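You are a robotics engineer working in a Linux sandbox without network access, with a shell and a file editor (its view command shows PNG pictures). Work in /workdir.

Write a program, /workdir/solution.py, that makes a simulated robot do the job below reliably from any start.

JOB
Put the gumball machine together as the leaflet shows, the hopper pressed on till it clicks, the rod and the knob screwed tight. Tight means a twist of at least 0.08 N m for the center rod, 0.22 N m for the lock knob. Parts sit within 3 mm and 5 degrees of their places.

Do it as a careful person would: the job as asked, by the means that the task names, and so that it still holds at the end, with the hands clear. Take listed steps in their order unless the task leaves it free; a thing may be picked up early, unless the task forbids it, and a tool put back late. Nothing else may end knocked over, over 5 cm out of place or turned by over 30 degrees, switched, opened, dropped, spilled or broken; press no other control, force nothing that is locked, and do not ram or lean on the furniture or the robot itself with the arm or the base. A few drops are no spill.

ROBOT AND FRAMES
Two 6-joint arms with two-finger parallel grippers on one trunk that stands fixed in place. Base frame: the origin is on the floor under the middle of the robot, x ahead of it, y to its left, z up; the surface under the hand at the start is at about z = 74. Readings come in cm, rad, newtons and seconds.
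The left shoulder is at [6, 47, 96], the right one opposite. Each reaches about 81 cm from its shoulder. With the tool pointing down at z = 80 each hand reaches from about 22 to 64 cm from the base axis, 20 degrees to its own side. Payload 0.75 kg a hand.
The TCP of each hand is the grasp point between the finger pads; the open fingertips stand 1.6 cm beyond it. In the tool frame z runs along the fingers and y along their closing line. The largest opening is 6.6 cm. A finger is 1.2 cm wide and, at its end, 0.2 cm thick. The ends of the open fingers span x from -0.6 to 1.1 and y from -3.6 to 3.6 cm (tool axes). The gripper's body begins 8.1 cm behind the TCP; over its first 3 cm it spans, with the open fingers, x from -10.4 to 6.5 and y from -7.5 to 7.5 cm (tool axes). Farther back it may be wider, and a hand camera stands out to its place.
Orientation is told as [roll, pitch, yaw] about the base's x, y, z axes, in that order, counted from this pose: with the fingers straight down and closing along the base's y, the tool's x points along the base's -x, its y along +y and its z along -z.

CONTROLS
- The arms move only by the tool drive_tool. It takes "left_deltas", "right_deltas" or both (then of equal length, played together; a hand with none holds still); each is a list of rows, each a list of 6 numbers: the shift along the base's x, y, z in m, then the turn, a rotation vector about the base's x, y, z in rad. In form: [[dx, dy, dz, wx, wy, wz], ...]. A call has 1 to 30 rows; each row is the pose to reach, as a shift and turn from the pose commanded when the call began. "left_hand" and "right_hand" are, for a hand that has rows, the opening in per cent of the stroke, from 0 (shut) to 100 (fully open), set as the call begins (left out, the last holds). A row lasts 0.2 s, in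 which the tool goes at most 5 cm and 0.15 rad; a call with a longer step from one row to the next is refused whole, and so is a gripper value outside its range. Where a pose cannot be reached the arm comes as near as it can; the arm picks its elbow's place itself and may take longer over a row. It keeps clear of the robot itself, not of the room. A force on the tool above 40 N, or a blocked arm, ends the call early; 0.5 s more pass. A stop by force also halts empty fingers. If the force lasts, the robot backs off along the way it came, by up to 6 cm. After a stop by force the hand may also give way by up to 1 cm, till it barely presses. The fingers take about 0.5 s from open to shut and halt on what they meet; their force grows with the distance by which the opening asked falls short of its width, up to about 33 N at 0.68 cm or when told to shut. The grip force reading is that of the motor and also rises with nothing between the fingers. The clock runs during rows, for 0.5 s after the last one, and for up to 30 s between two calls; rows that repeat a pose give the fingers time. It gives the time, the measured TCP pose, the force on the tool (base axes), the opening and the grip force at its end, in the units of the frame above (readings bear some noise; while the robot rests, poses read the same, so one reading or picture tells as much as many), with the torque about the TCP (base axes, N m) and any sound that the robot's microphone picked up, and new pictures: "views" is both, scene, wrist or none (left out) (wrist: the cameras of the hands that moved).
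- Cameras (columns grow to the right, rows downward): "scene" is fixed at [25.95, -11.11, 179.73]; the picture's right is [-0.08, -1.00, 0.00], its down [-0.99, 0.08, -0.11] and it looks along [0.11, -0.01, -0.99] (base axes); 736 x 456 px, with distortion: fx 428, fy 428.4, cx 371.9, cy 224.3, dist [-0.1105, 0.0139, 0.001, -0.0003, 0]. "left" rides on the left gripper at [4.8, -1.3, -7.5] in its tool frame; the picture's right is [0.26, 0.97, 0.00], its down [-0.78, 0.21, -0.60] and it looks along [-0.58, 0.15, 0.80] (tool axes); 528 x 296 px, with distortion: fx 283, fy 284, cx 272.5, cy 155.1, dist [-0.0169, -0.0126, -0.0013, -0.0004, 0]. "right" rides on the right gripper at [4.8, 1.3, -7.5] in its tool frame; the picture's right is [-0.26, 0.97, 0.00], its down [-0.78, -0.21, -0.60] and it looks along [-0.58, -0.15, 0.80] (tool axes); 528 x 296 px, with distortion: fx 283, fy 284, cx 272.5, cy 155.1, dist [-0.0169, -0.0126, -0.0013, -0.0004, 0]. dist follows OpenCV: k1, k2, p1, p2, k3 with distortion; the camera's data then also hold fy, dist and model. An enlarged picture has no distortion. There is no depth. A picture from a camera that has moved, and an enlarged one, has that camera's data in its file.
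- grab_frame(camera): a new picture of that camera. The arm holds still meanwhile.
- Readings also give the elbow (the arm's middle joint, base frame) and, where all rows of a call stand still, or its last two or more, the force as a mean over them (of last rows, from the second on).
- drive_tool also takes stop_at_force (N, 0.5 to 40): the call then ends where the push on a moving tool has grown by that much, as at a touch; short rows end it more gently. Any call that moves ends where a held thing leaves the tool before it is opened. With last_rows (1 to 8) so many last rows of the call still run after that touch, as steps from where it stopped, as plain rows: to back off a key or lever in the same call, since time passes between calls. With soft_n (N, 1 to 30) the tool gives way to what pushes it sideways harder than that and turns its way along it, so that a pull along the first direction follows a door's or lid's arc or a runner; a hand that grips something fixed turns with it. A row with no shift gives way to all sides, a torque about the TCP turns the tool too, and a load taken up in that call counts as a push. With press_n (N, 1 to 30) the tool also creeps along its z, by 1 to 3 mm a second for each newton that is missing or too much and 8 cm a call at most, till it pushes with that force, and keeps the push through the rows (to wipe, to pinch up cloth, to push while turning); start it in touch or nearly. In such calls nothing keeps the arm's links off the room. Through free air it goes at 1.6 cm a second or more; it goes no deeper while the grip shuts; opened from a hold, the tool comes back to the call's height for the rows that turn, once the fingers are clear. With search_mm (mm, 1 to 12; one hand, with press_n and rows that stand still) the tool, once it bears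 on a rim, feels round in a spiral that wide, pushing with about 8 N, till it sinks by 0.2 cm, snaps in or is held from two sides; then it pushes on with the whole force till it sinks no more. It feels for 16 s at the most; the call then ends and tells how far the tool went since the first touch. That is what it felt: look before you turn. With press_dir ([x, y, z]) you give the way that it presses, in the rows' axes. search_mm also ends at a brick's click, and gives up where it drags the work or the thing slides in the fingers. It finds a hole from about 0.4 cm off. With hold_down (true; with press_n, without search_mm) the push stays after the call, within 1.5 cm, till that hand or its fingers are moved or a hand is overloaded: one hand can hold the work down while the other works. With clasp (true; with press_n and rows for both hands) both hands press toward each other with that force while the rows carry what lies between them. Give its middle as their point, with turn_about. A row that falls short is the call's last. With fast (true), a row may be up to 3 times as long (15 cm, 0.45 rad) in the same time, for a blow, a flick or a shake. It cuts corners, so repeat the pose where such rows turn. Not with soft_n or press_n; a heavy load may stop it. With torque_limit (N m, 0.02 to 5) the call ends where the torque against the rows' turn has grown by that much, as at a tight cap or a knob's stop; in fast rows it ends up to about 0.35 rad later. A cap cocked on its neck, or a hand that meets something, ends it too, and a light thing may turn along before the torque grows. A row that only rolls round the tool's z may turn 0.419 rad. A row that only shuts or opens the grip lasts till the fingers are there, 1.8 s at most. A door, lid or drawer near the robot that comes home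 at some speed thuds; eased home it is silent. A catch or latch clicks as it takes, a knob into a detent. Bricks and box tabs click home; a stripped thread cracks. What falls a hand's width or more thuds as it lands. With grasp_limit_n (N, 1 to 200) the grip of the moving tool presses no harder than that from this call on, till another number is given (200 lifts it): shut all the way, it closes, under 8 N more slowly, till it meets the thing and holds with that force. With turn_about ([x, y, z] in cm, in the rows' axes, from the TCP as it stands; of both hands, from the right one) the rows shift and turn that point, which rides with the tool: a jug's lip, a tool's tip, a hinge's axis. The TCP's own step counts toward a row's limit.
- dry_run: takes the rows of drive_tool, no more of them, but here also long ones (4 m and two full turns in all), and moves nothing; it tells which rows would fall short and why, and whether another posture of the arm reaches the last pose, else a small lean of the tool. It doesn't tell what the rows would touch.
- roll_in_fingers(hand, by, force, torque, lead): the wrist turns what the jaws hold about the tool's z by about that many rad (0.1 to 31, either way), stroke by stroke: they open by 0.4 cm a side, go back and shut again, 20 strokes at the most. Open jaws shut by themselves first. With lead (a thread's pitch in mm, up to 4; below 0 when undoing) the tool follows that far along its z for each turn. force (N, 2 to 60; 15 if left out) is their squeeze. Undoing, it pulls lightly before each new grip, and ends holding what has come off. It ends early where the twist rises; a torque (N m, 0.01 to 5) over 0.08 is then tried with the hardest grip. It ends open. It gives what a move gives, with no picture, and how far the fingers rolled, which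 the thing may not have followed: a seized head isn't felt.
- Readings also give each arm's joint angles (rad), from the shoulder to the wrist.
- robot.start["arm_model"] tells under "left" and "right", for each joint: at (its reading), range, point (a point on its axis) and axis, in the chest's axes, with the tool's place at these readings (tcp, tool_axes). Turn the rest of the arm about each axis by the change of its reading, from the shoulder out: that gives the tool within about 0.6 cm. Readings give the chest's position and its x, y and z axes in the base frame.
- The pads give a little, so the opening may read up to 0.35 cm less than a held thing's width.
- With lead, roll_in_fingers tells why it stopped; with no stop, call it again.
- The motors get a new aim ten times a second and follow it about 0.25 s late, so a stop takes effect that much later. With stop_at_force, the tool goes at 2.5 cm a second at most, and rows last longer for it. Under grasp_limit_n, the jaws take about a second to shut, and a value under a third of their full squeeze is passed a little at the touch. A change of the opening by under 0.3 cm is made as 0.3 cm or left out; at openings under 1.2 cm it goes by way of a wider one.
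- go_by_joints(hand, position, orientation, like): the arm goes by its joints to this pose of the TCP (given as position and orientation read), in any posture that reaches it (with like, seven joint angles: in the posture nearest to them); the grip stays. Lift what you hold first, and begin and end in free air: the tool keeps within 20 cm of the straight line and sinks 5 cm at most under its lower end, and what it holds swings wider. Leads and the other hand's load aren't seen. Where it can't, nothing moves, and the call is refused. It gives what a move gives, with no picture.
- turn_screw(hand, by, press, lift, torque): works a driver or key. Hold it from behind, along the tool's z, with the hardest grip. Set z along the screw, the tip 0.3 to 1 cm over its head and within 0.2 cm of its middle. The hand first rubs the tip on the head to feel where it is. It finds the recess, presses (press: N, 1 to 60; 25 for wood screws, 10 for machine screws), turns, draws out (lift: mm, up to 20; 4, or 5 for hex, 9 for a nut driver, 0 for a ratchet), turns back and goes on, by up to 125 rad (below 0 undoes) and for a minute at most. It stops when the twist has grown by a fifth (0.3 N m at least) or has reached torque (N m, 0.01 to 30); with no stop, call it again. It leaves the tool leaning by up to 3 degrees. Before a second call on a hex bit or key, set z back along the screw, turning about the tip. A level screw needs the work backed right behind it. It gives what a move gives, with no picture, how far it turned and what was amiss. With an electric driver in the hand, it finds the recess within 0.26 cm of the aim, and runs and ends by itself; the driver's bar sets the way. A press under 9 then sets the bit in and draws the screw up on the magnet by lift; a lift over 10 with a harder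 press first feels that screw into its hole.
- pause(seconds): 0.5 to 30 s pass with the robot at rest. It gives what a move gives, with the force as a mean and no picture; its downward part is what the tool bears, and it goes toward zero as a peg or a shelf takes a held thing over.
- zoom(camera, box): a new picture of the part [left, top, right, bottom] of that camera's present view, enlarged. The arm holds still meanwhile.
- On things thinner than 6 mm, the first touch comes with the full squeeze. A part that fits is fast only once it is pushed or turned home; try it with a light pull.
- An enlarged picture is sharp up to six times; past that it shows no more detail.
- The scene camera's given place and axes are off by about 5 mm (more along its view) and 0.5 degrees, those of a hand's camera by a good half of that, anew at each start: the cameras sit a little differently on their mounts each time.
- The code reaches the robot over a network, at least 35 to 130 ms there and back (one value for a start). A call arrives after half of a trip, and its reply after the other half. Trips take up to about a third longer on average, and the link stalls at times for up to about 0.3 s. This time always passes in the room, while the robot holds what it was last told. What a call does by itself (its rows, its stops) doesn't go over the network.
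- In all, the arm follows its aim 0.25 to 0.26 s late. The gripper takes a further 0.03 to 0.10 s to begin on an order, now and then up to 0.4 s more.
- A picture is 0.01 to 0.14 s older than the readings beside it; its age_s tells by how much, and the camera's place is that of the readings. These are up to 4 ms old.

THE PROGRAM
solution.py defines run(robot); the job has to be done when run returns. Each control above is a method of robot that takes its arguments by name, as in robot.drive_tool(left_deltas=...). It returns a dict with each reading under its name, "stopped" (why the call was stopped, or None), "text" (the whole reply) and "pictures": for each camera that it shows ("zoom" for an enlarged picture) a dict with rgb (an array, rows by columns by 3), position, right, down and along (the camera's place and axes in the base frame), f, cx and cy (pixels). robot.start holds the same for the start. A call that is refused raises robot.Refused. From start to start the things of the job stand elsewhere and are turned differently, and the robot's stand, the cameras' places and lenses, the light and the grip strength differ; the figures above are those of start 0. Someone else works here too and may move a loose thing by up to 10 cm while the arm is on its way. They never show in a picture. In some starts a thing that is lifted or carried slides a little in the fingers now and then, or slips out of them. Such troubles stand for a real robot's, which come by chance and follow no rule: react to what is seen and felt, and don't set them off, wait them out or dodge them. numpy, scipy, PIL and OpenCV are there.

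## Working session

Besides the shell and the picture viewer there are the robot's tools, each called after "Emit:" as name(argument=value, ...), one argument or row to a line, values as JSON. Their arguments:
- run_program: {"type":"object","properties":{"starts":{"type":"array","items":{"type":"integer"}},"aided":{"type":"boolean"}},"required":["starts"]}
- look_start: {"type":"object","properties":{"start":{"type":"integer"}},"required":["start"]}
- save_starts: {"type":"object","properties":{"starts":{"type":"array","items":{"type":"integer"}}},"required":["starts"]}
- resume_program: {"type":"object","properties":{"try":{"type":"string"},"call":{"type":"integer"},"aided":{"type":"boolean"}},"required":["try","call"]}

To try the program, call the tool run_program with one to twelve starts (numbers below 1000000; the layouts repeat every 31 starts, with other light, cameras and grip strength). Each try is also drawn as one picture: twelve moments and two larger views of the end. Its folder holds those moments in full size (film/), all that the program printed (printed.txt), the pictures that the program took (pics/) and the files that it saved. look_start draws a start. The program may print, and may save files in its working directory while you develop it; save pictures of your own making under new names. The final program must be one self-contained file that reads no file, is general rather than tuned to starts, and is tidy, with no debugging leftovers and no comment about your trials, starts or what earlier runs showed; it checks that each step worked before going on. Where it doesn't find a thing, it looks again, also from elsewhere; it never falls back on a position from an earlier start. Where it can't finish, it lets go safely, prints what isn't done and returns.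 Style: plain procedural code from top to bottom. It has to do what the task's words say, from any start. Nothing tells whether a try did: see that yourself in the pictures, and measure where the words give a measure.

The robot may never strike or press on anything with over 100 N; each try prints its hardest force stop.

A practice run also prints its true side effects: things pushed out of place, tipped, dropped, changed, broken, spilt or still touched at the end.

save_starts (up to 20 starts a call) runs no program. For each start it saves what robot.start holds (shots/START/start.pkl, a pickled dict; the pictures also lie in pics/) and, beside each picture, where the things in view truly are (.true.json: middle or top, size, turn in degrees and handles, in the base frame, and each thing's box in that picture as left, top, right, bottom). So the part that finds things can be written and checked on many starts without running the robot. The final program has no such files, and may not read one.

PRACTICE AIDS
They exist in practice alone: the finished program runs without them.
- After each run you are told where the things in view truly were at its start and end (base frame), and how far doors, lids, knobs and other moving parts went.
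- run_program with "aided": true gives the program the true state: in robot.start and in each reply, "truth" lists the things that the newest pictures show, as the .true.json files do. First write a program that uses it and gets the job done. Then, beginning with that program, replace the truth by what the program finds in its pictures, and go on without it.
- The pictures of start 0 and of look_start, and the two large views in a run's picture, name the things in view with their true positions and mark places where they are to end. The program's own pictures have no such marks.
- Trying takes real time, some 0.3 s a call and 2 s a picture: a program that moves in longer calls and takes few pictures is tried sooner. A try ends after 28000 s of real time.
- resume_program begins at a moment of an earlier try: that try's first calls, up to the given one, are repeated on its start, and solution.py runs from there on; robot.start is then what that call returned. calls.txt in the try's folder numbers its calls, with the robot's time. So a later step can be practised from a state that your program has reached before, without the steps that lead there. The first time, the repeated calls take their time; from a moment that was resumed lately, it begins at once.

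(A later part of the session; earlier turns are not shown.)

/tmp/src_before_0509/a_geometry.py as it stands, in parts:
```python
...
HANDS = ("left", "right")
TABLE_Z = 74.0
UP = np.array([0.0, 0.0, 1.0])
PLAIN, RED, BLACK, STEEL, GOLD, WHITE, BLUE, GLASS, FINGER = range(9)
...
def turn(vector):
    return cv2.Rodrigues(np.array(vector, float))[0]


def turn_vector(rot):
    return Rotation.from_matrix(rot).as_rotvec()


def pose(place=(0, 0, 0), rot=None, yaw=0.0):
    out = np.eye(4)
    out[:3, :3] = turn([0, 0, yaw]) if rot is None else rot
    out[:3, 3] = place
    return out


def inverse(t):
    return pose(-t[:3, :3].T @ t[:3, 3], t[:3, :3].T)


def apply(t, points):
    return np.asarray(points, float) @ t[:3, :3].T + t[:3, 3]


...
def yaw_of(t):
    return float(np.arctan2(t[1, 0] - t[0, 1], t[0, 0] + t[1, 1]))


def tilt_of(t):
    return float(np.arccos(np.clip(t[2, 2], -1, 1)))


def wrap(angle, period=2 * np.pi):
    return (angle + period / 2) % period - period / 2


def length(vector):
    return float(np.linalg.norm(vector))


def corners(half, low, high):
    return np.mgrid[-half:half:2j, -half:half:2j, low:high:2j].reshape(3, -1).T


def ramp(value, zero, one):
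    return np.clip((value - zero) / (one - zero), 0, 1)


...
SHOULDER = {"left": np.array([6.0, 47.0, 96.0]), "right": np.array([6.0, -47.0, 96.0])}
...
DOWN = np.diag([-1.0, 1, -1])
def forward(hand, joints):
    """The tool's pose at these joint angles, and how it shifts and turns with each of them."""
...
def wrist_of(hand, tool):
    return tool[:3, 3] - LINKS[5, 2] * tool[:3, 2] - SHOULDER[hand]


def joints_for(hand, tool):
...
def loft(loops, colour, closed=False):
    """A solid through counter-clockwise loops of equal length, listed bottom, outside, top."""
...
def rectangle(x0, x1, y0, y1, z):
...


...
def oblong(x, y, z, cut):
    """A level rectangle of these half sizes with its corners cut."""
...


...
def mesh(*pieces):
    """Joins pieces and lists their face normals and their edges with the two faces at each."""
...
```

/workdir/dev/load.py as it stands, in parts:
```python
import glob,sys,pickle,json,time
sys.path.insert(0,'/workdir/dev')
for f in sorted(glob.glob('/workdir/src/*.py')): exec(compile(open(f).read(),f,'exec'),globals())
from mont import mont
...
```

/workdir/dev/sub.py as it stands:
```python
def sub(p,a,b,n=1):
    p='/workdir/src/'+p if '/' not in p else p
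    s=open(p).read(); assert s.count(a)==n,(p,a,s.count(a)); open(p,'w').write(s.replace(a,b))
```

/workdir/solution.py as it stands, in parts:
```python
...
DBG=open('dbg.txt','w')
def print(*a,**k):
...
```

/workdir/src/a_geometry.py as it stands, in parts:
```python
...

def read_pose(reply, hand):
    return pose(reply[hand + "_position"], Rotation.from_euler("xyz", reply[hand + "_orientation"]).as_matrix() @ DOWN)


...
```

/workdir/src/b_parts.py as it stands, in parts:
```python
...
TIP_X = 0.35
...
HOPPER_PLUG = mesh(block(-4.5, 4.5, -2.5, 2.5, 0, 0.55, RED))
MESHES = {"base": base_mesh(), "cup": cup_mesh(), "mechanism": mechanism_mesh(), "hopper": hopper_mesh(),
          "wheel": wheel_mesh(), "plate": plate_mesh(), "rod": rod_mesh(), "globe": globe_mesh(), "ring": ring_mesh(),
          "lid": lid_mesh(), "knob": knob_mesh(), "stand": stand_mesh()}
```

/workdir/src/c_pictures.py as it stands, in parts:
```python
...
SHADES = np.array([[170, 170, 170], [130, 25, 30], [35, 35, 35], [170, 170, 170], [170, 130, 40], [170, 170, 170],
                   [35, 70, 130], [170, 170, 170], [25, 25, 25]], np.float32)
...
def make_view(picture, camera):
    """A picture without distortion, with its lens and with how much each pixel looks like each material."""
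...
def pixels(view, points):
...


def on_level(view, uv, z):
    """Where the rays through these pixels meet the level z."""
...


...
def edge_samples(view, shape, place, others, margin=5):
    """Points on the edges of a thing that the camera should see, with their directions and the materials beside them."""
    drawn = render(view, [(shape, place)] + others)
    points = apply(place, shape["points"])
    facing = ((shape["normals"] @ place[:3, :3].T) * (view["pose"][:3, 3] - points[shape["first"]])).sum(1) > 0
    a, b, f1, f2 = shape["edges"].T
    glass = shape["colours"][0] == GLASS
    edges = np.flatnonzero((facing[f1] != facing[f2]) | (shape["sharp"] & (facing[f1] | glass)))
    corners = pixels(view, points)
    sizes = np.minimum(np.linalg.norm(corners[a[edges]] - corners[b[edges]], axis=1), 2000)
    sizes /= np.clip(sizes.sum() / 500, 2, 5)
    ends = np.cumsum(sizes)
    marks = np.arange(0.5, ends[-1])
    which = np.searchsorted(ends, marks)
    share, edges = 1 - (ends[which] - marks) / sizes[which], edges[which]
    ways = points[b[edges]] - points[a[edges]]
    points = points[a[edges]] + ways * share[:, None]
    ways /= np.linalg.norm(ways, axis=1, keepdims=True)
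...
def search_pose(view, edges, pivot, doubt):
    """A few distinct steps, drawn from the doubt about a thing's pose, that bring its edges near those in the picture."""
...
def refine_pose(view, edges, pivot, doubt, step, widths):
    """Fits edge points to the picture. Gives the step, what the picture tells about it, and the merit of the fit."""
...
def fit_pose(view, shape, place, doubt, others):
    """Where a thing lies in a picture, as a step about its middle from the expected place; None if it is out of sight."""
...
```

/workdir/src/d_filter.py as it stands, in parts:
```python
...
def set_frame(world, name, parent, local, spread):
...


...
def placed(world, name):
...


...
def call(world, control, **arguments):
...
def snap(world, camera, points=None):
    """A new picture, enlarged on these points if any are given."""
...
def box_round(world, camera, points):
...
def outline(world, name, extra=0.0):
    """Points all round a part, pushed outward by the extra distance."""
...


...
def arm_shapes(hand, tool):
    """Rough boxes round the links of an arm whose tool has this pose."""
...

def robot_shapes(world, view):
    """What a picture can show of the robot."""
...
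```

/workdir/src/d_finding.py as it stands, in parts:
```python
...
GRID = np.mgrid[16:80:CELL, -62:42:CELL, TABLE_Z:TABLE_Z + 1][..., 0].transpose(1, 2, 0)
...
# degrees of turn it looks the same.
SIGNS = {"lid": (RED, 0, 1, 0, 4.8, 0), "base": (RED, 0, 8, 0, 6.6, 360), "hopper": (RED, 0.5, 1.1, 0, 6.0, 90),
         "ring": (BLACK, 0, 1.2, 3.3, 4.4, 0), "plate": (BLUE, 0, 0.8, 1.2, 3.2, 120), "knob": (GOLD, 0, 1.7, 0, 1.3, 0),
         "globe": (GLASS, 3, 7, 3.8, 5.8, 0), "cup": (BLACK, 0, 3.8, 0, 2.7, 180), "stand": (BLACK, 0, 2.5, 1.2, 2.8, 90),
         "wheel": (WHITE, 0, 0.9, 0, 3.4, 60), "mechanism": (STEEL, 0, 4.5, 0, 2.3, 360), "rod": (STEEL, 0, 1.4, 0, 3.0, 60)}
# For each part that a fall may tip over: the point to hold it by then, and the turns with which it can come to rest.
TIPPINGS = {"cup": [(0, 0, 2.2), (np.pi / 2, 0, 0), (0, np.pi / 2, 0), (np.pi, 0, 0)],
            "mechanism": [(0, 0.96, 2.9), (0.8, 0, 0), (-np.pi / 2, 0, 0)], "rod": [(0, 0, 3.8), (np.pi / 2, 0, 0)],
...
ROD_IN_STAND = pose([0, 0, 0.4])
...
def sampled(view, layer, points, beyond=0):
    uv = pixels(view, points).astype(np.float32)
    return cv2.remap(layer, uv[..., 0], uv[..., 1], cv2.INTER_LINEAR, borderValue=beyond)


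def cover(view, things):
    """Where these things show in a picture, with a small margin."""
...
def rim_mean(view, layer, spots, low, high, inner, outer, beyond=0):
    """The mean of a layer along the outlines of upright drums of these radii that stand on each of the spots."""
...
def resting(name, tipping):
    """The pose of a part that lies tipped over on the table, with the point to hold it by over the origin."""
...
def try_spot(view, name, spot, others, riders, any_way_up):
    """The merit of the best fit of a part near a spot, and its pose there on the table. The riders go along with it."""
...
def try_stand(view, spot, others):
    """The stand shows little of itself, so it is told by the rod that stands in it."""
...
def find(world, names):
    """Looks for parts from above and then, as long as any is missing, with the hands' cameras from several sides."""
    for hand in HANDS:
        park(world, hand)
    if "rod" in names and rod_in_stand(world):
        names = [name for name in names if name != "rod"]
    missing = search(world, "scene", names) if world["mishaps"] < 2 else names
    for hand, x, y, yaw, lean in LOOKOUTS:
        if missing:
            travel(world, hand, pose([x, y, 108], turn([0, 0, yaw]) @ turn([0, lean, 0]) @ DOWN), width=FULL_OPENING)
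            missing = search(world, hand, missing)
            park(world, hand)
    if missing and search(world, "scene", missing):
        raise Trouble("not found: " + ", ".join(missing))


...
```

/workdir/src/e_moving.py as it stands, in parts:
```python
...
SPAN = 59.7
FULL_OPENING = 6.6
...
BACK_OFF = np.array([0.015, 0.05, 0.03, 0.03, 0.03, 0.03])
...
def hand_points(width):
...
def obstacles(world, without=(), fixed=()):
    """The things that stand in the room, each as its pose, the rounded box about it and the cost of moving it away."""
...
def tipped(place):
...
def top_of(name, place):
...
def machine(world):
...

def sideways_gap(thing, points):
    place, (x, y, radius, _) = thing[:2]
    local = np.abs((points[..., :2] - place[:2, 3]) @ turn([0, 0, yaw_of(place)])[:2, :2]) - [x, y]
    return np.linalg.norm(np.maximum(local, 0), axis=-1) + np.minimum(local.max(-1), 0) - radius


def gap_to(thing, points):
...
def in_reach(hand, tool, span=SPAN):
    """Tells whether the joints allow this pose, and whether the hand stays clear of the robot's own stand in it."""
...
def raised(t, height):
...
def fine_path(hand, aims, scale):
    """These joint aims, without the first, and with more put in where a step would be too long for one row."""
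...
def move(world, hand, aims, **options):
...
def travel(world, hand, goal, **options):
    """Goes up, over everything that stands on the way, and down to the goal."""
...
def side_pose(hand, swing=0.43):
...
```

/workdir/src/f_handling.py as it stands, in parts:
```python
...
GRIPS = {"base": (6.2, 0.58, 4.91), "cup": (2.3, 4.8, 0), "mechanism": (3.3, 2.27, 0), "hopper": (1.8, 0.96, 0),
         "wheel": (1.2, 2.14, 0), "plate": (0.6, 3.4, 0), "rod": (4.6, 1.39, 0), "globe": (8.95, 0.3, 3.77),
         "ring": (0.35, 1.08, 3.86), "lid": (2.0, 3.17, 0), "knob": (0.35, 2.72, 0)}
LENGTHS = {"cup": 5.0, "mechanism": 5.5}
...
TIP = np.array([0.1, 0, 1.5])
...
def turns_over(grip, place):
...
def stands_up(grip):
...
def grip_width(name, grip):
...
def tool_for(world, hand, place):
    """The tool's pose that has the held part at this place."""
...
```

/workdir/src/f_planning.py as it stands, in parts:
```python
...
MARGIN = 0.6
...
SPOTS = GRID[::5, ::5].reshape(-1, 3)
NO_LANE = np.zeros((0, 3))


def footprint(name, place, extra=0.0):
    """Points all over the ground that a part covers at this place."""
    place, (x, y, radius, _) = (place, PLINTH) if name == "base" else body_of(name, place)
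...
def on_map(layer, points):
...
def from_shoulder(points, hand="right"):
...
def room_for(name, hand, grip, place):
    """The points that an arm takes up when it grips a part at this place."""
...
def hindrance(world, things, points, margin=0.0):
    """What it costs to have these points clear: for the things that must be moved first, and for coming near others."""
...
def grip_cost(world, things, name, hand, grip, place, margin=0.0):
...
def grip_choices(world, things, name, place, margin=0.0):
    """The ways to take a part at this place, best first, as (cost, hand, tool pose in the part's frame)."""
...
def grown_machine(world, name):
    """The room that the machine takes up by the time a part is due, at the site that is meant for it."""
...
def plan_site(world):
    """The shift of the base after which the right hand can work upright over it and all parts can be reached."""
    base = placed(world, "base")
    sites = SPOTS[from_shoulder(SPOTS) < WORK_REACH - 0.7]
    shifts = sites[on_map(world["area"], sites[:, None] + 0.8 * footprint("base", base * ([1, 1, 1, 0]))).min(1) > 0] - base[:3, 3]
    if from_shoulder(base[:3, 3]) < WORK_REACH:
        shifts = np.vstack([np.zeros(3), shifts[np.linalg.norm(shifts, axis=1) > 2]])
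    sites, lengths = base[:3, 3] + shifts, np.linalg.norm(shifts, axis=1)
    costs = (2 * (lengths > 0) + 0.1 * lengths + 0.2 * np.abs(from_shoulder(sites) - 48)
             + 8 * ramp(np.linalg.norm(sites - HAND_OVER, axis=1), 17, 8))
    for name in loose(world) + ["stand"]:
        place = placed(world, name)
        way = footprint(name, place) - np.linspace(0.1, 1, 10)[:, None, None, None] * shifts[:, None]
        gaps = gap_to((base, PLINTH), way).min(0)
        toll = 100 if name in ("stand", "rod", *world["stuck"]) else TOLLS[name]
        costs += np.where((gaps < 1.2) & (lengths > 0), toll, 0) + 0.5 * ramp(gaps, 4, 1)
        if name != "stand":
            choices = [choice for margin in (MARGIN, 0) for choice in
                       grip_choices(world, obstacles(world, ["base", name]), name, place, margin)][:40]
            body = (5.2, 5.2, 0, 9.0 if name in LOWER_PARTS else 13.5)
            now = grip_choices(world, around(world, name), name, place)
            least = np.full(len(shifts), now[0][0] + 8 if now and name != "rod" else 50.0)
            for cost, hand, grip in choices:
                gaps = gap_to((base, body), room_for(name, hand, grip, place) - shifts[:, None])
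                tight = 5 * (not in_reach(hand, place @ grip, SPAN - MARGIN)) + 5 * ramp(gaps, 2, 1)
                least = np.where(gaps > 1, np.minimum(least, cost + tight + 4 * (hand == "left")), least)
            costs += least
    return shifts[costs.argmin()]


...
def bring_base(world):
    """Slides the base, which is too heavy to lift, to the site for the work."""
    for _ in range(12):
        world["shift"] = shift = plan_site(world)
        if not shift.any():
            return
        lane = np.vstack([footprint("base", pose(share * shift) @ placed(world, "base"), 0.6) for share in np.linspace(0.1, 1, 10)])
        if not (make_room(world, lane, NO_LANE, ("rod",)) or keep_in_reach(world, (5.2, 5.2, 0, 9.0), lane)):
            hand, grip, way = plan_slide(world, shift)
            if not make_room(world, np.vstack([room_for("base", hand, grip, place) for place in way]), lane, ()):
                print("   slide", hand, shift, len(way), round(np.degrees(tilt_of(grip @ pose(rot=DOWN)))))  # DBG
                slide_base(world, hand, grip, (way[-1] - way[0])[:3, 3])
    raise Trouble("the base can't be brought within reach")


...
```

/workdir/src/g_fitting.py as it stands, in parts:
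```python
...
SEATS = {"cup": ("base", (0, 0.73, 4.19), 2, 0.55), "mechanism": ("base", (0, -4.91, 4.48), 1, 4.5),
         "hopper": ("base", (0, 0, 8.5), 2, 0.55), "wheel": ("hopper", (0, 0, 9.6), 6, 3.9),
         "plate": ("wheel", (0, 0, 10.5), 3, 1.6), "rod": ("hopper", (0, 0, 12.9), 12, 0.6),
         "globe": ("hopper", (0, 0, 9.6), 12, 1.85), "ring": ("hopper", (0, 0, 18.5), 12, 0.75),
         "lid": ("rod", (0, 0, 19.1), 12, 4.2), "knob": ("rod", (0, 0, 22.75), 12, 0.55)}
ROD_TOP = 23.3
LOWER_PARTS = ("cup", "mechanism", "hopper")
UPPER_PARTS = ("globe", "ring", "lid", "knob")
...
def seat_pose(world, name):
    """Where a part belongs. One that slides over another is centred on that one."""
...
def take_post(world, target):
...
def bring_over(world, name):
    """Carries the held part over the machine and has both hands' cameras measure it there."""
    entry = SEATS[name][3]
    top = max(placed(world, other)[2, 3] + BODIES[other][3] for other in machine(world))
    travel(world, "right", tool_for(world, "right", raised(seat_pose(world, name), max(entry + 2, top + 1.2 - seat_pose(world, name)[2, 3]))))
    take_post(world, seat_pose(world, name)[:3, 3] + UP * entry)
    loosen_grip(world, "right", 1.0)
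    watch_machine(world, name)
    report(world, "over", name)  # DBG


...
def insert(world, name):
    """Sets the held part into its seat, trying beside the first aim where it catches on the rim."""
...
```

Emit:
resume_program(
  try="083_start139",
  call=423,
  aided=true,
)

```text
start 139: the program ran to its end; ended at 855 s after 132 calls; force stops 0; side effects: none; picture: runs/084_start139/film.png
truly, at the start (base frame, cm): machine base middle [43.1, -2.2, 78.5], turned -91.0 degrees; coin cup middle [30.3, 13.2, 75.9], turned -75.0 degrees; coin mechanism middle [53.2, 23.9, 76.2], turned -67.0 degrees; candy wheel middle [48.6, 12.0, 75.2], turned -124.0 degrees; brush plate middle [56.9, 1.0, 74.8], turned 140.0 degrees; globe middle [58.4, -30.3, 78.8], turned -39.0 degrees; sealing ring middle [28.4, -6.3, 74.6], turned -106.0 degrees; machine lid middle [30.3, -36.6, 75.5], turned -32.0 degrees; hopper middle [38.3, 25.6, 76.5], turned -9.0 degrees; center rod middle [53.3, -12.5, 79.9], turned 90.0 degrees; lock knob middle [46.0, -30.9, 75.0], turned 118.0 degrees
truly, at the end (base frame, cm): machine base middle [38.4, -18.8, 78.5], turned -91.0 degrees; coin cup middle [39.2, -18.9, 80.1], turned -91.0 degrees; coin mechanism middle [33.3, -18.8, 80.7], turned -91.0 degrees; candy wheel middle [38.5, -18.9, 84.9], turned -91.0 degrees; brush plate middle [38.6, -18.7, 85.3], turned 149.0 degrees; globe middle [58.4, -30.3, 78.8], turned -39.0 degrees; sealing ring middle [28.4, -6.3, 74.6], turned -106.0 degrees; machine lid middle [30.3, -36.6, 75.5], turned -32.0 degrees; hopper middle [38.4, -18.8, 85.0], turned -91.0 degrees; center rod middle [53.3, -12.5, 79.9], turned 90.0 degrees; lock knob middle [46.0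, -30.9, 75.0], turned 118.0 degrees; green plug middle [41.8, -46.3, 74.6], turned -90.0 degrees; green tray middle [46.6, 59.5, 75.4], turned -90.0 degrees; green lead middle [31.1, -51.5, 74.3]; green plug middle [41.8, -56.7, 74.6], turned -90.0 degrees; price flag middle [63.8, 54.0, 78.8], turned -90.0 degrees
snapthud
```

```bash
cd /workdir; grep -E "   turn |trying|inspected|lowered" runs/084_start139/dbg.txt | cut -c1-140; grep -B3 -A8 "   turn " runs/084_start139/dbg.txt | grep -E "obs.*(wheel|plate)" | cut -c1-100
```

```text
   inspected wheel [ 0.5 -0.2  0.7 -0.2 -0.2 -1.9] TRUE [ 0.  -0.1] foot 9.6 yaw -20 tilt 0 w 6.59
   turn wheel -19.7 TRUE [ 0.  -0.1] foot 9.6 yaw -20 tilt 0
   turn wheel -0.1 TRUE [0. 0.] foot 9.6 yaw 0 tilt 0
plate: the plate slipped out of the fingers; trying again
   lowered plate [ 1.8 -0.   0.8  0.1 -0.6  0.3] TRUE [0.3 0.2] foot 10.5 yaw 240 tilt 0 w 3.2
   inspected plate [ 0.5 -0.8  0.7 -0.1 -0.5  0.4] TRUE [0.2 0.1] foot 10.5 yaw 240 tilt 0 w 4.29
   turn plate 0.5 TRUE [0.2 0.1] foot 10.5 yaw 240 tilt 0
   obs38 #21 right wheel n362 m0.38 s1 [-0.6  0.3  0.8  0.1 -0.1  0. ]
   obs43 #22 left wheel n91 m0.36 s0 [-0.1  1.8  0.8  0.   0.   0. ]
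   obs59 #40 scene plate n70 m0.66 s0 [-2.3 -2.8  2.2  0.  -0.  -0.4]
```

```bash
cd /workdir; cat > dev/final.sh <<'E'
#!/bin/bash
cd /workdir; cat src/*.py | grep -v '# DBG$' | sed -e :a -e '/^\n*$/{$d;N;ba' -e '}' > solution.py; python3 -m py_compile solution.py && rm -rf __pycache__
E
chmod +x dev/final.sh; dev/final.sh; wc -l solution.py; awk 'length>120' solution.py | wc -l; awk 'length>130' solution.py | wc -l; python3 -m pyflakes solution.py 2>&1 | head; dev/py - <<'E'
import ast,re
s=open('/workdir/solution.py').read(); t=ast.parse(s)
for n in t.body:
    names=[n.name] if isinstance(n,(ast.FunctionDef,ast.ClassDef)) else [x.id for tg in getattr(n,'targets',[]) for x in ast.walk(tg) if isinstance(x,ast.Name)]
    for k in names:
        if len(re.findall(r'\b'+k+r'\b',s))<2: print('unused',k)
E
awk 'length>120 {print NR": "length": "$0}' solution.py | cut -c1-60 | wc -l
```

```text
2145 solution.py
72
26
python3.13: No module named pyflakes
unused on_level
unused run
72
```

```bash
cd /workdir; grep -rn on_level dev/*.py | head -3; for f in src/*.py; do awk -v f=$(basename $f) 'length>120 && !/# DBG$/ {print f":"NR": "$0}' $f; done
```

```text
dev/cal.py:68:    else: T1=pose(on_level(view,uv+sh,c[2])-c)@T1
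dev/vis.py:132:def on_level(view, uv, z):
b_parts.py:40:     blade = [(3.4 * np.cos(a), 3.4 * np.sin(a)) for a in angles] + [(1.5 * np.cos(a), 1.5 * np.sin(a)) for a in angles[::-1]]
b_parts.py:79:     return mesh(*[loft([rectangle(TIP_X + x0, TIP_X + x1, *spans(side, near, far), z) for z, x0, x1, near, far in sections], FINGER)
c_pictures.py:18:         maps = cv2.initUndistortRectifyMap(lens, np.array(picture["dist"], float), None, plain, rgb.shape[1::-1], cv2.CV_32FC1)
c_pictures.py:87:     """Points on the edges of a thing that the camera should see, with their directions and the materials beside them."""
c_pictures.py:115:     keep &= (((drawn["normals"][sides[0]] * drawn["normals"][sides[1]]).sum(1) < 0.85) | (np.abs(gaps[0] - gaps[1]) > 0.2)
c_pictures.py:118:     return {"points": points[keep], "ways": ways[keep], "colours": colours[keep], "edges": edges[keep], "share": share[keep]}
c_pictures.py:132:     half = np.where(colours[:, 0] == colours[:, 1], 10, np.where(SHADES[colours[:, 0], 1] == SHADES[colours[:, 1], 1], 12, 30))
c_pictures.py:144:         shade = shade + cv2.remap(view["image"], spots[..., 0], spots[..., 1], cv2.INTER_LINEAR, borderMode=cv2.BORDER_REPLICATE) / 3
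c_pictures.py:168:     """A few distinct steps, drawn from the doubt about a thing's pose, that bring its edges near those in the picture."""
c_pictures.py:191:         draws = np.vstack([best] + [draw + random.normal(size=(60, 6)) * np.minimum(0.45 * gap / spread, 0.7) for draw in best])
c_pictures.py:212:     """Where a thing lies in a picture, as a step about its middle from the expected place; None if it is out of sight."""
c_pictures.py:217:     fits = [refine_pose(view, edges, pivot, doubt, step, (3, 3, 2, 2, 1.5)) for step in search_pose(view, edges, pivot, doubt)]
d_filter.py:14:              "stuck": set(), "astray": set(), "bumps": [], "mishaps": 0, "heard": "", "idle twists": [], "twists": [0.0] * 3}
d_filter.py:135:         view = make_view(call(world, "zoom", camera=camera, box=box_round(world, camera, points))["pictures"]["zoom"], camera)
d_filter.py:158:     return apply(placed(world, name), shape["middle"] + spokes * (1 + extra / np.linalg.norm(spokes, axis=1, keepdims=True)))
d_finding.py:8:          "ring": (BLACK, 0, 1.2, 3.3, 4.4, 0), "plate": (BLUE, 0, 0.8, 1.2, 3.2, 120), "knob": (GOLD, 0, 1.7, 0, 1.3, 0),
d_finding.py:9:          "globe": (GLASS, 3, 7, 3.8, 5.8, 0), "cup": (BLACK, 0, 3.8, 0, 2.7, 180), "stand": (BLACK, 0, 2.5, 1.2, 2.8, 90),
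d_finding.py:10:          "wheel": (WHITE, 0, 0.9, 0, 3.4, 60), "mechanism": (STEEL, 0, 4.5, 0, 2.3, 360), "rod": (STEEL, 0, 1.4, 0, 3.0, 60)}
d_finding.py:35:     table = np.median(sampled(view, shade, middle)[sampled(view, cover(view, robot_shapes(world, view)), middle, 1) == 0], axis=0)
d_finding.py:58:     """Places where the table shows a patch of a part's size and colour that no other part explains, with their scores."""
d_finding.py:72:     score *= (0.3 + rim_mean(view, np.maximum(bare, others), spots, low, high, outer + 1, outer + 3)) * (spots[..., 0] < world["back"])
d_finding.py:99:             fit = fit_pose(view, MESHES[name], place, doubt, others + [(shape, place @ local) for shape, local in riders])
d_finding.py:102:                 fits.append((fit["merit"] - 0.1 * tipped(rest), pose(level[:3, 3] * [1, 1, 0], yaw=yaw_of(level)) @ rest))
d_finding.py:109:     merit, place = try_spot(view, "rod", apply(ROD_IN_STAND, spot), others, [(MESHES["stand"], inverse(ROD_IN_STAND))], False)
d_finding.py:110:     return merit, try_spot(view, "stand", place[:3, 3] + UP * TABLE_Z, others, [(MESHES["rod"], ROD_IN_STAND)], False)[1]
d_finding.py:129:                 close = snap(world, camera, spot + corners(size + 3 * (name == "rod"), 0, BODIES["rod" if name == "stand" else name][3]))
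d_finding.py:131:                 merit, place = try_stand(close, spot, others) if name == "stand" else try_spot(close, name, spot, others, riders, known)
d_finding.py:146:     return snap(world, camera, None if camera in HANDS else np.mgrid[21:75:2j, -56:36:2j, TABLE_Z:TABLE_Z + 1].reshape(3, -1).T)
e_moving.py:7: BODIES = {"base": (5.0, 5.0, 0.3, 9.0), "cup": (2.5, 2.4, 0, 3.8), "mechanism": (2.8, 1.9, 0, 4.5), "hopper": (5.2, 5.2, 0, 5.0),
e_moving.py:25:                ((1.5, -0.15, 0.85, 0.2), (0, -0.7, 1.2, 0.85), (-1.6, -1.3, 1.5, 1.55), (-3.3, -1.9, 1.8, 2.3), (-5.3, -2.7, 3.2, 2.9))
e_moving.py:41:     names = [name for name in BODIES if name in world["local"] and name not in without and world["parent"][name] not in HANDS]
e_moving.py:58:         return pose([*apply(place, MESHES[name]["middle"])[:2], TABLE_Z]), (0, 0, MESHES[name]["radius"], top_of(name, place) - TABLE_Z)
e_moving.py:82:     return min([(world["back"] + 0.3 * (points[:, 2] - TABLE_Z) - points[:, 0]).min()] + [gap_to(thing, points) for thing in things])
e_moving.py:88:     return (22 < length(wrist_of(hand, tool)) < span and joints[1] < 1.215 + 0.03 * (span - SPAN) and abs(joints[3]) < 1.2
e_moving.py:89:             and 0.2 < joints[4] < 2.1 and abs(joints[5]) < 2.6 and ((axis[:, 0] > [21, 25.6, 22.5]) | (axis[:, 2] > [87, 93, 88])).all())
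e_moving.py:117:         path += list(np.linspace(before, after, 2 + int(max(length(step[:3]) / 4.5, length(step[3:]) / 0.135) / scale))[1:])
e_moving.py:126:         aims, start = fine_path(hand, [world["aim"][hand]] + aims, 3 if options.get("fast") else 1), forward(hand, world["aim"][hand])[0]
e_moving.py:155:         over_seat = length((placed(world, name) - placed(world, "base"))[:2, 3]) < 6 and SEATS[name][0] in machine(world)
e_moving.py:183:         count = 1 + int(max(length(step[:3]) / pace, np.abs(last - first).max() / 0.12, length(step[3:]) / 0.12, lifting))
e_moving.py:206:         if move(world, hand, [rest - way * BACK_OFF * scale * share for share in (1, 1, 1, 0.6, 0.3, 0.1, 0, 0)])["short"]:
e_moving.py:208:         world["bias"][hand] = world["bias"][hand] + (0.9 if attempt == 0 else 0.5) * (joints - joints_for(hand, world["read"][hand]))
e_moving.py:230:         level = pose((here[:3, 3] + share * (goal[:3, 3] - here[:3, 3])) * [1, 1, 0], forward(hand, first + share * (last - first))[0][:3, :3])
e_moving.py:250:     hidden = lambda swing: sampled(view, cover(view, arm_shapes(hand, side_pose(hand, swing))), GRID[30:190, 40:360]).mean()
e_moving.py:272:     """A free pose from which the hand's camera has a part in view, with the hand turned as near to this yaw as it can."""
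e_moving.py:273:     middle, things, points = apply(placed(world, name), MESHES[name]["middle"]), obstacles(world), hand_points(FULL_OPENING)
e_moving.py:281:         tool = pose(middle - rot @ (world["mount"][hand][:3, 3] + distance * np.array([-0.47, -0.1 * world["mount"][hand][1, 3], 0.87])), rot)
f_handling.py:42:     return resting(name, turn_vector(turn(-np.pi / 2 * turns_over(grip, place) * (place @ grip)[:3, 1]) @ place[:3, :3]))
f_handling.py:84:     """The cup is only a little longer than wide. Tells from near by which way it lies, and whether that is as thought."""
f_handling.py:139:     """Learns from a hand's own picture how it holds its part. That has slid if it fits clearly better somewhere else."""
f_planning.py:47:     return (hindrance(world, things, room_for(name, hand, grip, place), margin) + 3 * tilt_of(tool @ pose(rot=DOWN)) + 15 * risky
f_planning.py:66:     bodies = [BODIES["base"]] + [(5.2, 5.2, 0, 13.5)] * (name not in LOWER_PARTS) + [(0, 0, 6.0, ROD_TOP)] * (name in UPPER_PARTS)
f_planning.py:76:         upright, across = grip[2, 2] < -0.999, name not in LENGTHS or grip_width(name, grip) in (LENGTHS["cup"], GRIPS["mechanism"][1])
f_planning.py:77:         if hand == "right" and across and stands_up(grip) and (upright or name not in ("cup", "mechanism", "globe")) and cost < best[0]:
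f_planning.py:80:                 total = (cost + 0.4 * abs(wrap(yaw_of(tool @ pose(rot=DOWN)) - 0.4)) + 0.1 * max(length(wrist_of(hand, tool)) - 57, 0))
f_planning.py:88:     choices = grip_choices(world, obstacles(world, machine(world) + [name]) + grown_machine(world, name), name, place, MARGIN)
f_planning.py:99:     later = 3 * ramp(from_shoulder(spots), 55, 62) + 6 * ramp(from_shoulder(spots), 66, 74) * (not len(lane)) + 1.5 * ramp(np.linalg.norm(spots - things[-1][0][:3, 3], axis=1), 19, 11)
f_planning.py:110:             able = [in_reach(hand, pose([SHOULDER[hand][0] + far, SHOULDER[hand][1], TABLE_Z]) @ ahead @ release) for far in range(130)]
f_planning.py:114:                 there = grip_cost(world, things, name, hand, release, place) + hindrance(world, things, footprint(name, place, 0.6))
f_planning.py:117:     passes = {"left": 6, "right": 4} if len(lane) or fixed else {"left": 40, "right": 30 if "right" in [kind[0] for kind in kinds] else 4}
f_planning.py:119:         if plan[0] < best[0] and len(judged) < (100 if tipped(now) else 25) and all(length(((plan[3] - other) * [0, 0, 5, 1])) > 2 for other in judged):
f_planning.py:135:     """Moves a part to a handier place off the lane, after those that are in the way of that, or notes that it is stuck."""
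f_planning.py:172:     shifts = sites[on_map(world["area"], sites[:, None] + 0.8 * footprint("base", base * ([1, 1, 1, 0]))).min(1) > 0] - base[:3, 3]
f_planning.py:230:         lane = np.vstack([footprint("base", pose(share * shift) @ placed(world, "base"), 0.6) for share in np.linspace(0.1, 1, 10)])
g_fitting.py:61:     """Measures a part and the machine in a picture enlarged on these points. Gives the names of those that were seen."""
g_fitting.py:95:     """The plug under the hopper is oblong. Holds the hopper up for the left hand's camera to see which way that lies."""
g_fitting.py:105:     fits = [fit_pose(view, HOPPER_PLUG, place @ pose(yaw=yaw), np.diag([3e-3] * 3 + [1e-5] * 3), [(MESHES["hopper"], place)])
g_fitting.py:130:     travel(world, "right", tool_for(world, "right", raised(seat_pose(world, name), max(entry + 2, top + 1.2 - seat_pose(world, name)[2, 3]))))
g_fitting.py:151:         if attempt and length(miss[:2] - offset[:2]) < 0.05 + 0.01 * attempt and length(miss[3:]) < 0.022 + 0.003 * attempt:
g_fitting.py:229:     view = snap(world, "left", np.vstack([outline(world, name, 1.0), apply(seat_pose(world, name), MESHES[name]["points"])]))
g_fitting.py:273:     local = inverse(host) @ placed(world, "base") @ pose(UP * height, yaw=yaw_of(inverse(placed(world, "base")) @ placed(world, name)))
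g_fitting.py:274:     set_frame(world, name, SEATS[name][0], pose(local[:3, 3] * UP, yaw=yaw_of(local)), [0.03, 0.03, 0.05, 0.003, 0.003, 0.02])
h_screwing.py:33:     tools = [pose(place[:3, 3], yaw=yaw_of(place) + 2 * np.pi * k / flats) @ pose(UP * GRIPS[name][0] - DOWN @ TIP, DOWN) for k in range(flats)]
```

```bash
cd /workdir; cp -r src /tmp/src_before_tidy; cat > /tmp/tidy.py <<'E'
import sys; sys.path.insert(0,'/workdir/dev')
from sub import sub
R={
('b_parts.py',40):'''    blade = [(r * np.cos(a), r * np.sin(a)) for r, arc in ((3.4, angles), (1.5, angles[::-1])) for a in arc]''',
('b_parts.py',79):'''    return mesh(*[loft([rectangle(TIP_X + x0, TIP_X + x1, *spans(side, near, far), z)
                        for z, x0, x1, near, far in sections], FINGER) for side in (1, -1)])''',
('b_parts.py',80):None,
('c_pictures.py',18):'''        bend = np.array(picture["dist"], float)
        maps = cv2.initUndistortRectifyMap(lens, bend, None, plain, rgb.shape[1::-1], cv2.CV_32FC1)''',
('c_pictures.py',87):'''    """Points on those edges of a thing that should show, with their directions and the materials beside them."""''',
('c_pictures.py',115):'''    crease = (drawn["normals"][sides[0]] * drawn["normals"][sides[1]]).sum(1) < 0.85
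    keep &= crease | (np.abs(gaps[0] - gaps[1]) > 0.2) | (colours[:, 0] != colours[:, 1]) | glass''',
('c_pictures.py',116):None,
('c_pictures.py',118):'''    return {"points": points[keep], "ways": ways[keep], "colours": colours[keep]}''',
('c_pictures.py',132):'''    alike = SHADES[colours[:, 0], 1] == SHADES[colours[:, 1], 1]
    half = np.where(colours[:, 0] == colours[:, 1], 10, np.where(alike, 12, 30))''',
('c_pictures.py',144):'''        shade = shade + cv2.remap(view["image"], spots, None, cv2.INTER_LINEAR, borderMode=cv2.BORDER_REPLICATE) / 3''',
('c_pictures.py',168):'''    """A few distinct steps, drawn from the doubt about a thing's pose, that bring its edges near the picture's."""''',
('c_pictures.py',191):'''        scatter = np.minimum(0.45 * gap / spread, 0.7)
        draws = np.vstack([best] + [draw + random.normal(size=(60, 6)) * scatter for draw in best])''',
('c_pictures.py',212):'''    """Where a thing lies in a picture, as a step about its middle from the expected place; None if out of sight."""''',
('c_pictures.py',217):'''    fits = [refine_pose(view, edges, pivot, doubt, step, (3, 3, 2, 2, 1.5))
            for step in search_pose(view, edges, pivot, doubt)]''',
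('d_filter.py',14):'''             "stuck": set(), "astray": set(), "bumps": [], "mishaps": 0, "heard": "",
             "idle twists": [], "twists": [0.0] * 3}''',
('d_filter.py',135):'''        reply = call(world, "zoom", camera=camera, box=box_round(world, camera, points))
        view = make_view(reply["pictures"]["zoom"], camera)''',
('d_filter.py',158):'''    spokes = spokes * (1 + extra / np.linalg.norm(spokes, axis=1, keepdims=True))
    return apply(placed(world, name), shape["middle"] + spokes)''',
('d_finding.py',7):'''SIGNS = {"lid": (RED, 0, 1, 0, 4.8, 0), "base": (RED, 0, 8, 0, 6.6, 360),
         "hopper": (RED, 0.5, 1.1, 0, 6.0, 90), "ring": (BLACK, 0, 1.2, 3.3, 4.4, 0),
         "plate": (BLUE, 0, 0.8, 1.2, 3.2, 120), "knob": (GOLD, 0, 1.7, 0, 1.3, 0),
         "globe": (GLASS, 3, 7, 3.8, 5.8, 0), "cup": (BLACK, 0, 3.8, 0, 2.7, 180),
         "stand": (BLACK, 0, 2.5, 1.2, 2.8, 90), "wheel": (WHITE, 0, 0.9, 0, 3.4, 60),
         "mechanism": (STEEL, 0, 4.5, 0, 2.3, 360), "rod": (STEEL, 0, 1.4, 0, 3.0, 60)}''',
('d_finding.py',8):None,('d_finding.py',9):None,('d_finding.py',10):None,
('d_finding.py',35):'''    hidden = sampled(view, cover(view, robot_shapes(world, view)), middle, 1)
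    table = np.median(sampled(view, shade, middle)[hidden == 0], axis=0)''',
('d_finding.py',58):'''    """Scores and places of the patches of a part's size and colour that no other part explains."""''',
('d_finding.py',72):'''    score *= 0.3 + rim_mean(view, np.maximum(bare, others), spots, low, high, outer + 1, outer + 3)
    score *= spots[..., 0] < world["back"]''',
('d_finding.py',99):'''            aboard = [(shape, place @ local) for shape, local in riders]
            fit = fit_pose(view, MESHES[name], place, doubt, others + aboard)''',
('d_finding.py',102):'''                level = pose(level[:3, 3] * [1, 1, 0], yaw=yaw_of(level))
                fits.append((fit["merit"] - 0.1 * tipped(rest), level @ rest))''',
('d_finding.py',109):'''    stand, rod = (MESHES["stand"], inverse(ROD_IN_STAND)), (MESHES["rod"], ROD_IN_STAND)
    merit, place = try_spot(view, "rod", apply(ROD_IN_STAND, spot), others, [stand], False)''',
('d_finding.py',110):'''    return merit, try_spot(view, "stand", place[:3, 3] + UP * TABLE_Z, others, [rod], False)[1]''',
('d_finding.py',129):'''                height = BODIES["rod" if name == "stand" else name][3]
                close = snap(world, camera, spot + corners(size + 3 * (name == "rod"), 0, height))''',
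('d_finding.py',131):'''                if name == "stand":
                    merit, place = try_stand(close, spot, others)
                else:
                    merit, place = try_spot(close, name, spot, others, riders, known)''',
('d_finding.py',146):'''    table = np.array([(x, y, TABLE_Z) for x in (21, 75) for y in (-56, 36)])
    return snap(world, camera, None if camera in HANDS else table)''',
('e_moving.py',7):'''# The rounded box about each part: half its two sizes, the radius that is added all round, and its height.
BODIES = {"base": (5.0, 5.0, 0.3, 9.0), "cup": (2.5, 2.4, 0, 3.8), "mechanism": (2.8, 1.9, 0, 4.5),
          "hopper": (5.2, 5.2, 0, 5.0), "wheel": (0, 0, 3.4, 2.5), "plate": (0, 0, 3.4, 1.6),
          "rod": (0, 0, 0.8, 11.0), "globe": (0, 0, 6.0, 9.6), "ring": (0, 0, 4.4, 1.2),
          "lid": (0, 0, 4.85, 3.1), "knob": (0, 0, 1.4, 2.1), "stand": (2.6, 2.6, 0, 2.5)}''',
('e_moving.py',8):None,('e_moving.py',9):None,
('e_moving.py',24):'''    sections = ((1.5, -0.15, 0.85, 0.2), (0, -0.7, 1.2, 0.85), (-1.6, -1.3, 1.5, 1.55), (-3.3, -1.9, 1.8, 2.3),
                (-5.3, -2.7, 3.2, 2.9))
    fingers = [(x, side * (width / 2 + y), z) for side in (1, -1) for z, x0, x1, thick in sections''',
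('e_moving.py',25):None,
('e_moving.py',41):'''    names = [name for name in BODIES
             if name in world["local"] and name not in without and world["parent"][name] not in HANDS]''',
('e_moving.py',58):'''        x, y, _ = apply(place, MESHES[name]["middle"])
        return pose([x, y, TABLE_Z]), (0, 0, MESHES[name]["radius"], top_of(name, place) - TABLE_Z)''',
('e_moving.py',82):'''    behind = (world["back"] + 0.3 * (points[:, 2] - TABLE_Z) - points[:, 0]).min()
    return min([behind] + [gap_to(thing, points) for thing in things])''',
('e_moving.py',88):'''    return (22 < length(wrist_of(hand, tool)) < span and joints[1] < 1.215 + 0.03 * (span - SPAN)
            and abs(joints[3]) < 1.2 and 0.2 < joints[4] < 2.1 and abs(joints[5]) < 2.6
            and ((axis[:, 0] > [21, 25.6, 22.5]) | (axis[:, 2] > [87, 93, 88])).all())''',
('e_moving.py',89):None,
('e_moving.py',117):'''        count = 1 + int(max(length(step[:3]) / 4.5, length(step[3:]) / 0.135) / scale)
        path += list(np.linspace(before, after, count + 1)[1:])''',
('e_moving.py',126):'''        aims = fine_path(hand, [world["aim"][hand]] + aims, 3 if options.get("fast") else 1)
        start = forward(hand, world["aim"][hand])[0]''',
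('e_moving.py',155):'''        over_seat = length(in_base(world, name)[:2, 3]) < 6 and SEATS[name][0] in machine(world)''',
('e_moving.py',183):'''        turning = max(np.abs(last - first).max(), length(step[3:])) / 0.12
        count = 1 + int(max(length(step[:3]) / pace, turning, lifting))''',
('e_moving.py',206):'''        aims = [rest - way * BACK_OFF * scale * share for share in (1, 1, 1, 0.6, 0.3, 0.1, 0, 0)]
        if move(world, hand, aims)["short"]:''',
('e_moving.py',208):'''        gain = 0.5 if attempt else 0.9
        world["bias"][hand] = world["bias"][hand] + gain * (joints - joints_for(hand, world["read"][hand]))''',
('e_moving.py',230):'''        rot = forward(hand, first + share * (last - first))[0][:3, :3]
        level = pose((here[:3, 3] + share * (goal[:3, 3] - here[:3, 3])) * [1, 1, 0], rot)''',
('e_moving.py',250):'''    work = GRID[30:190, 40:360]
    hidden = lambda swing: sampled(view, cover(view, arm_shapes(hand, side_pose(hand, swing))), work).mean()''',
('e_moving.py',272):'''    """A free pose, turned as near to this yaw as can be, from which the hand's camera has a part in view."""''',
('e_moving.py',273):'''    things, points, eye = obstacles(world), hand_points(FULL_OPENING), world["mount"][hand][:3, 3]
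    middle = apply(placed(world, name), MESHES[name]["middle"])''',
('e_moving.py',281):'''        tool = pose(middle - rot @ (eye + distance * np.array([-0.47, -0.1 * eye[1], 0.87])), rot)''',
('f_handling.py',42):'''    over = turn(-np.pi / 2 * turns_over(grip, place) * (place @ grip)[:3, 1])
    return resting(name, turn_vector(over @ place[:3, :3]))''',
('f_handling.py',84):'''    """The cup is only a little longer than wide. Sees from near by which way it lies; tells if that is as thought."""''',
('f_handling.py',139):'''    """Learns from a hand's own picture how it holds its part. That has slid if it fits clearly better elsewhere."""''',
('f_planning.py',47):'''    return (hindrance(world, things, room_for(name, hand, grip, place), margin) + 3 * lean_of(tool) + 15 * risky''',
('f_planning.py',66):'''    bodies = [BODIES["base"]] + [WITH_HOPPER] * (name not in LOWER_PARTS) + [WITH_GLOBE] * (name in UPPER_PARTS)''',
('f_planning.py',76):'''        straight = grip[2, 2] < -0.999 or name not in ("cup", "mechanism", "globe")
        across = name not in LENGTHS or grip_width(name, grip) in (LENGTHS["cup"], GRIPS["mechanism"][1])''',
('f_planning.py',77):'''        if hand == "right" and across and straight and stands_up(grip) and cost < best[0]:''',
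('f_planning.py',80):'''                total = cost + 0.4 * abs(wrap(hand_yaw(tool) - 0.4)) + 0.1 * max(length(wrist_of(hand, tool)) - 57, 0)''',
('f_planning.py',88):'''    things = obstacles(world, machine(world) + [name]) + grown_machine(world, name)
    choices = grip_choices(world, things, name, place, MARGIN)''',
('f_planning.py',99):'''    later = (3 * ramp(from_shoulder(spots), 55, 62) + 6 * ramp(from_shoulder(spots), 66, 74) * (not len(lane))
             + 1.5 * ramp(np.linalg.norm(spots - things[-1][0][:3, 3], axis=1), 19, 11))''',
('f_planning.py',110):'''            able = [in_reach(hand, pose([SHOULDER[hand][0] + far, SHOULDER[hand][1], TABLE_Z]) @ ahead @ release)
                    for far in range(130)]''',
('f_planning.py',114):'''                there = (grip_cost(world, things, name, hand, release, place)
                         + hindrance(world, things, footprint(name, place, 0.6)))''',
('f_planning.py',117):'''    passes = {"left": 6, "right": 4}
    if not (len(lane) or fixed):
        passes = {"left": 40, "right": 30 if "right" in [kind[0] for kind in kinds] else 4}''',
('f_planning.py',119):'''        if plan[0] >= best[0] or len(judged) >= (100 if tipped(now) else 25):
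            break
        if all(length((plan[3] - other) * [0, 0, 5, 1]) > 2 for other in judged):''',
('f_planning.py',135):'''    """Moves a part to a handier place off the lane, after those that hinder this, or notes that it is stuck."""''',
('f_planning.py',172):'''    ground = 0.8 * footprint("base", pose(rot=base[:3, :3]))
    shifts = sites[on_map(world["area"], sites[:, None] + ground).min(1) > 0] - base[:3, 3]''',
('f_planning.py',230):'''        places = [pose(share * shift) @ placed(world, "base") for share in np.linspace(0.1, 1, 10)]
        lane = np.vstack([footprint("base", place, 0.6) for place in places])''',
('g_fitting.py',61):'''    """Measures a part and the machine in a picture enlarged on these points. Gives the names of those seen."""''',
('g_fitting.py',95):'''    """The plug under the hopper is oblong. Holds the hopper up for the left hand to see which way that lies."""''',
('g_fitting.py',105):'''    doubt = np.diag([3e-3] * 3 + [1e-5] * 3)
    fits = [fit_pose(view, HOPPER_PLUG, place @ pose(yaw=yaw), doubt, [(MESHES["hopper"], place)])''',
('g_fitting.py',130):'''    travel(world, "right", tool_for(world, "right", raised(seat, max(entry + 2, top + 1.2 - seat[2, 3]))))''',
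('g_fitting.py',151):'''        centred = length(miss[:2] - offset[:2]) < 0.05 + 0.01 * attempt
        if attempt and centred and length(miss[3:]) < 0.022 + 0.003 * attempt:''',
('g_fitting.py',229):'''    seat = apply(seat_pose(world, name), MESHES[name]["points"])
    view = snap(world, "left", np.vstack([outline(world, name, 1.0), seat]))''',
('g_fitting.py',273):'''    local = inverse(host) @ placed(world, "base") @ pose(UP * height, yaw=yaw_of(in_base(world, name)))''',
('g_fitting.py',274):'''    local = pose(local[:3, 3] * UP, yaw=yaw_of(local))
    set_frame(world, name, SEATS[name][0], local, [0.03, 0.03, 0.05, 0.003, 0.003, 0.02])''',
('h_screwing.py',33):'''    grip = pose(UP * GRIPS[name][0] - DOWN @ TIP, DOWN)
    tools = [pose(place[:3, 3], yaw=yaw_of(place) + 2 * np.pi * k / flats) @ grip for k in range(flats)]''',
}
for f in {k[0] for k in R}:
    L=open('/workdir/src/'+f).read().split('\n')
    for (g,n),new in sorted(R.items(),reverse=True):
        if g==f: L[n-1:n]=[] if new is None else [new]
    open('/workdir/src/'+f,'w').write('\n'.join(L))
sub('g_fitting.py','''    entry = SEATS[name][3]
    top = max(placed(world, other)[2, 3] + BODIES[other][3] for other in machine(world))
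''','''    entry, seat, top = SEATS[name][3], seat_pose(world, name), machine_top(world)
''')
sub('g_fitting.py','''    take_post(world, seat_pose(world, name)[:3, 3] + UP * entry)''','''    take_post(world, seat[:3, 3] + UP * entry)''')
sub('g_fitting.py','''    top = max(placed(world, other)[2, 3] + BODIES[other][3] for other in machine(world))
    travel(world, "right", pose([*place[:2, 3], top + 3.5], turn([0, 0, 0.4]) @ DOWN), width=FULL_OPENING)''','''    travel(world, "right", pose([*place[:2, 3], machine_top(world) + 3.5], leaning(0.4, 0)), width=FULL_OPENING)''')
sub('g_fitting.py','yaw_of(inverse(placed(world, "base")) @ placed(world, name))','yaw_of(in_base(world, name))')
sub('e_moving.py','''def sideways_gap(thing, points):''','''def machine_top(world):
    return max(placed(world, name)[2, 3] + BODIES[name][3] for name in machine(world))


def in_base(world, name):
    return inverse(placed(world, "base")) @ placed(world, name)


def sideways_gap(thing, points):''')
sub('a_geometry.py','''def read_pose(reply, hand):''','''def leaning(yaw, lean):
    """The axes of a tool whose fingers point down, but for a lean towards this yaw."""
    return turn([0, 0, yaw]) @ turn([0, -lean, 0]) @ DOWN


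def hand_yaw(tool):
    return yaw_of(tool @ pose(rot=DOWN))


def lean_of(tool):
    return tilt_of(tool @ pose(rot=DOWN))


def read_pose(reply, hand):''')
sub('c_pictures.py','''def on_level(view, uv, z):
    """Where the rays through these pixels meet the level z."""
    flat = (np.asarray(uv, float) - view["centre"]) / view["f"]
    ray = np.concatenate([flat, np.ones(flat.shape[:-1] + (1,))], -1) @ view["pose"][:3, :3].T
    return view["pose"][:3, 3] + ray * (z - view["pose"][2, 3]) / ray[..., 2:]


''','')
sub('c_pictures.py','''    corners = pixels(view, points)
    sizes = np.minimum(np.linalg.norm(corners[a[edges]] - corners[b[edges]], axis=1), 2000)''','''    uv = pixels(view, points)
    sizes = np.minimum(np.linalg.norm(uv[a[edges]] - uv[b[edges]], axis=1), 2000)''')
import re,glob
for f in glob.glob('/workdir/src/*.py'):
    s=open(f).read()
    if 'a_geometry' not in f:
        s=re.sub(r'turn\(\[0, 0, (\w+)\]\) @ turn\(\[0, -lean, 0\]\) @ DOWN',r'leaning(\1, lean)',s)
        s=s.replace('turn([0, 0, yaw]) @ turn([0, lean, 0]) @ DOWN','leaning(yaw, -lean)')
        s=re.sub(r'yaw_of\(((?:[\w @]|\([^()]*\))+?) @ pose\(rot=DOWN\)\)',r'hand_yaw(\1)',s)
        s=s.replace('(5.2, 5.2, 0, 9.0 if name in LOWER_PARTS else 13.5)','WITH_BASE if name in LOWER_PARTS else WITH_HOPPER').replace('(5.2, 5.2, 0, 9.0)','WITH_BASE').replace('(5.2, 5.2, 0, 13.5)','WITH_HOPPER').replace('(0, 0, 6.0, ROD_TOP)','WITH_GLOBE')
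    open(f,'w').write(s)
sub('g_fitting.py','ROD_TOP = 23.3\n','')
sub('f_planning.py','NO_LANE = np.zeros((0, 3))\n','''NO_LANE = np.zeros((0, 3))
# The rounded boxes about the machine as it grows.
ROD_TOP = 23.3
WITH_BASE, WITH_HOPPER, WITH_GLOBE = (5.2, 5.2, 0, 9.0), (5.2, 5.2, 0, 13.5), (0, 0, 6.0, ROD_TOP)
''')
E
dev/py /tmp/tidy.py; dev/final.sh; awk 'length>120 {print NR": "$0}' solution.py; grep -n "pose(rot=DOWN)" solution.py; diff <(cat /tmp/src_before_tidy/*.py) <(cat src/*.py) | grep -E "^>.*(hand_yaw|leaning|WITH_)" | cut -c1-140; dev/ps.sh 0 6
```

```text
122:    return yaw_of(tool @ pose(rot=DOWN))
126:    return tilt_of(tool @ pose(rot=DOWN))
> def leaning(yaw, lean):
> def hand_yaw(tool):
>             travel(world, hand, pose([x, y, 108], leaning(yaw, -lean)), width=FULL_OPENING)
>         rot = leaning(way, lean)
>                 rot = leaning(yaw, lean)
>             rot = leaning(yaw, lean)
>     yaw = hand_yaw(over(0)) + (0, 0, 0.7, -0.7)[world["mishaps"] % 4]
> WITH_BASE, WITH_HOPPER, WITH_GLOBE = (5.2, 5.2, 0, 9.0), (5.2, 5.2, 0, 13.5), (0, 0, 6.0, ROD_TOP)
>     bodies = [BODIES["base"]] + [WITH_HOPPER] * (name not in LOWER_PARTS) + [WITH_GLOBE] * (name in UPPER_PARTS)
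>                 total = cost + 0.4 * abs(wrap(hand_yaw(tool) - 0.4)) + 0.1 * max(length(wrist_of(hand, tool)) - 57, 0)
>             ahead = pose(yaw=swing - hand_yaw(rest @ grip)) @ rest
>             body = WITH_BASE if name in LOWER_PARTS else WITH_HOPPER
>         if not (make_room(world, lane, NO_LANE, ("rod",)) or keep_in_reach(world, WITH_BASE, lane)):
>         if not keep_in_reach(world, WITH_HOPPER if name == "hopper" else WITH_GLOBE):
>         rot = leaning(yaw, lean)
>     first = hand_yaw(placed(world, "left"))
>     place = pose([30, -10, 111], yaw=1.0 - hand_yaw(grip))
>     travel(world, "right", pose([*place[:2, 3], machine_top(world) + 3.5], leaning(0.4, 0)), width=FULL_OPENING)
0 Sr3/0 (68) me>l0 ho~19 wh>l47 wh~28 pl>l0 pl~10 kn~36 (68) [ 40. -13.] 17s
1 wh>r0 Sr13/0 (60) me>l0 ho~19 pl>l0 kn>l19 (68) [ 43. -17.] 26s
2 Sr8/0 cu>r0 (60) me>l0 ho~36 pl>l36 kn>r28 (60) [ 46. -16.] 21s
3 Sr10/0 (68) wh>r47 ho~28 wh~28 pl>l19 kn~28 (51) [ 45. -21.] 12s
4 Sr6/0 cu>l0 (68) me>l0 ho~19 wh>l0 pl~28 kn~36 (68) [ 40. -12.] 19s
5 ri>r0 Sl23/9 cu>l0 (42) me>l0 ho>l0 wh>l47 wh~28 pl>l28 ro~19 kn>l0 kn~10 (51) [ 36. -11.] 28s
```

```bash
cd /workdir; dev/final.sh; cp solution.py /workdir/dev/final_v1.py
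```

```text
(no output)
```

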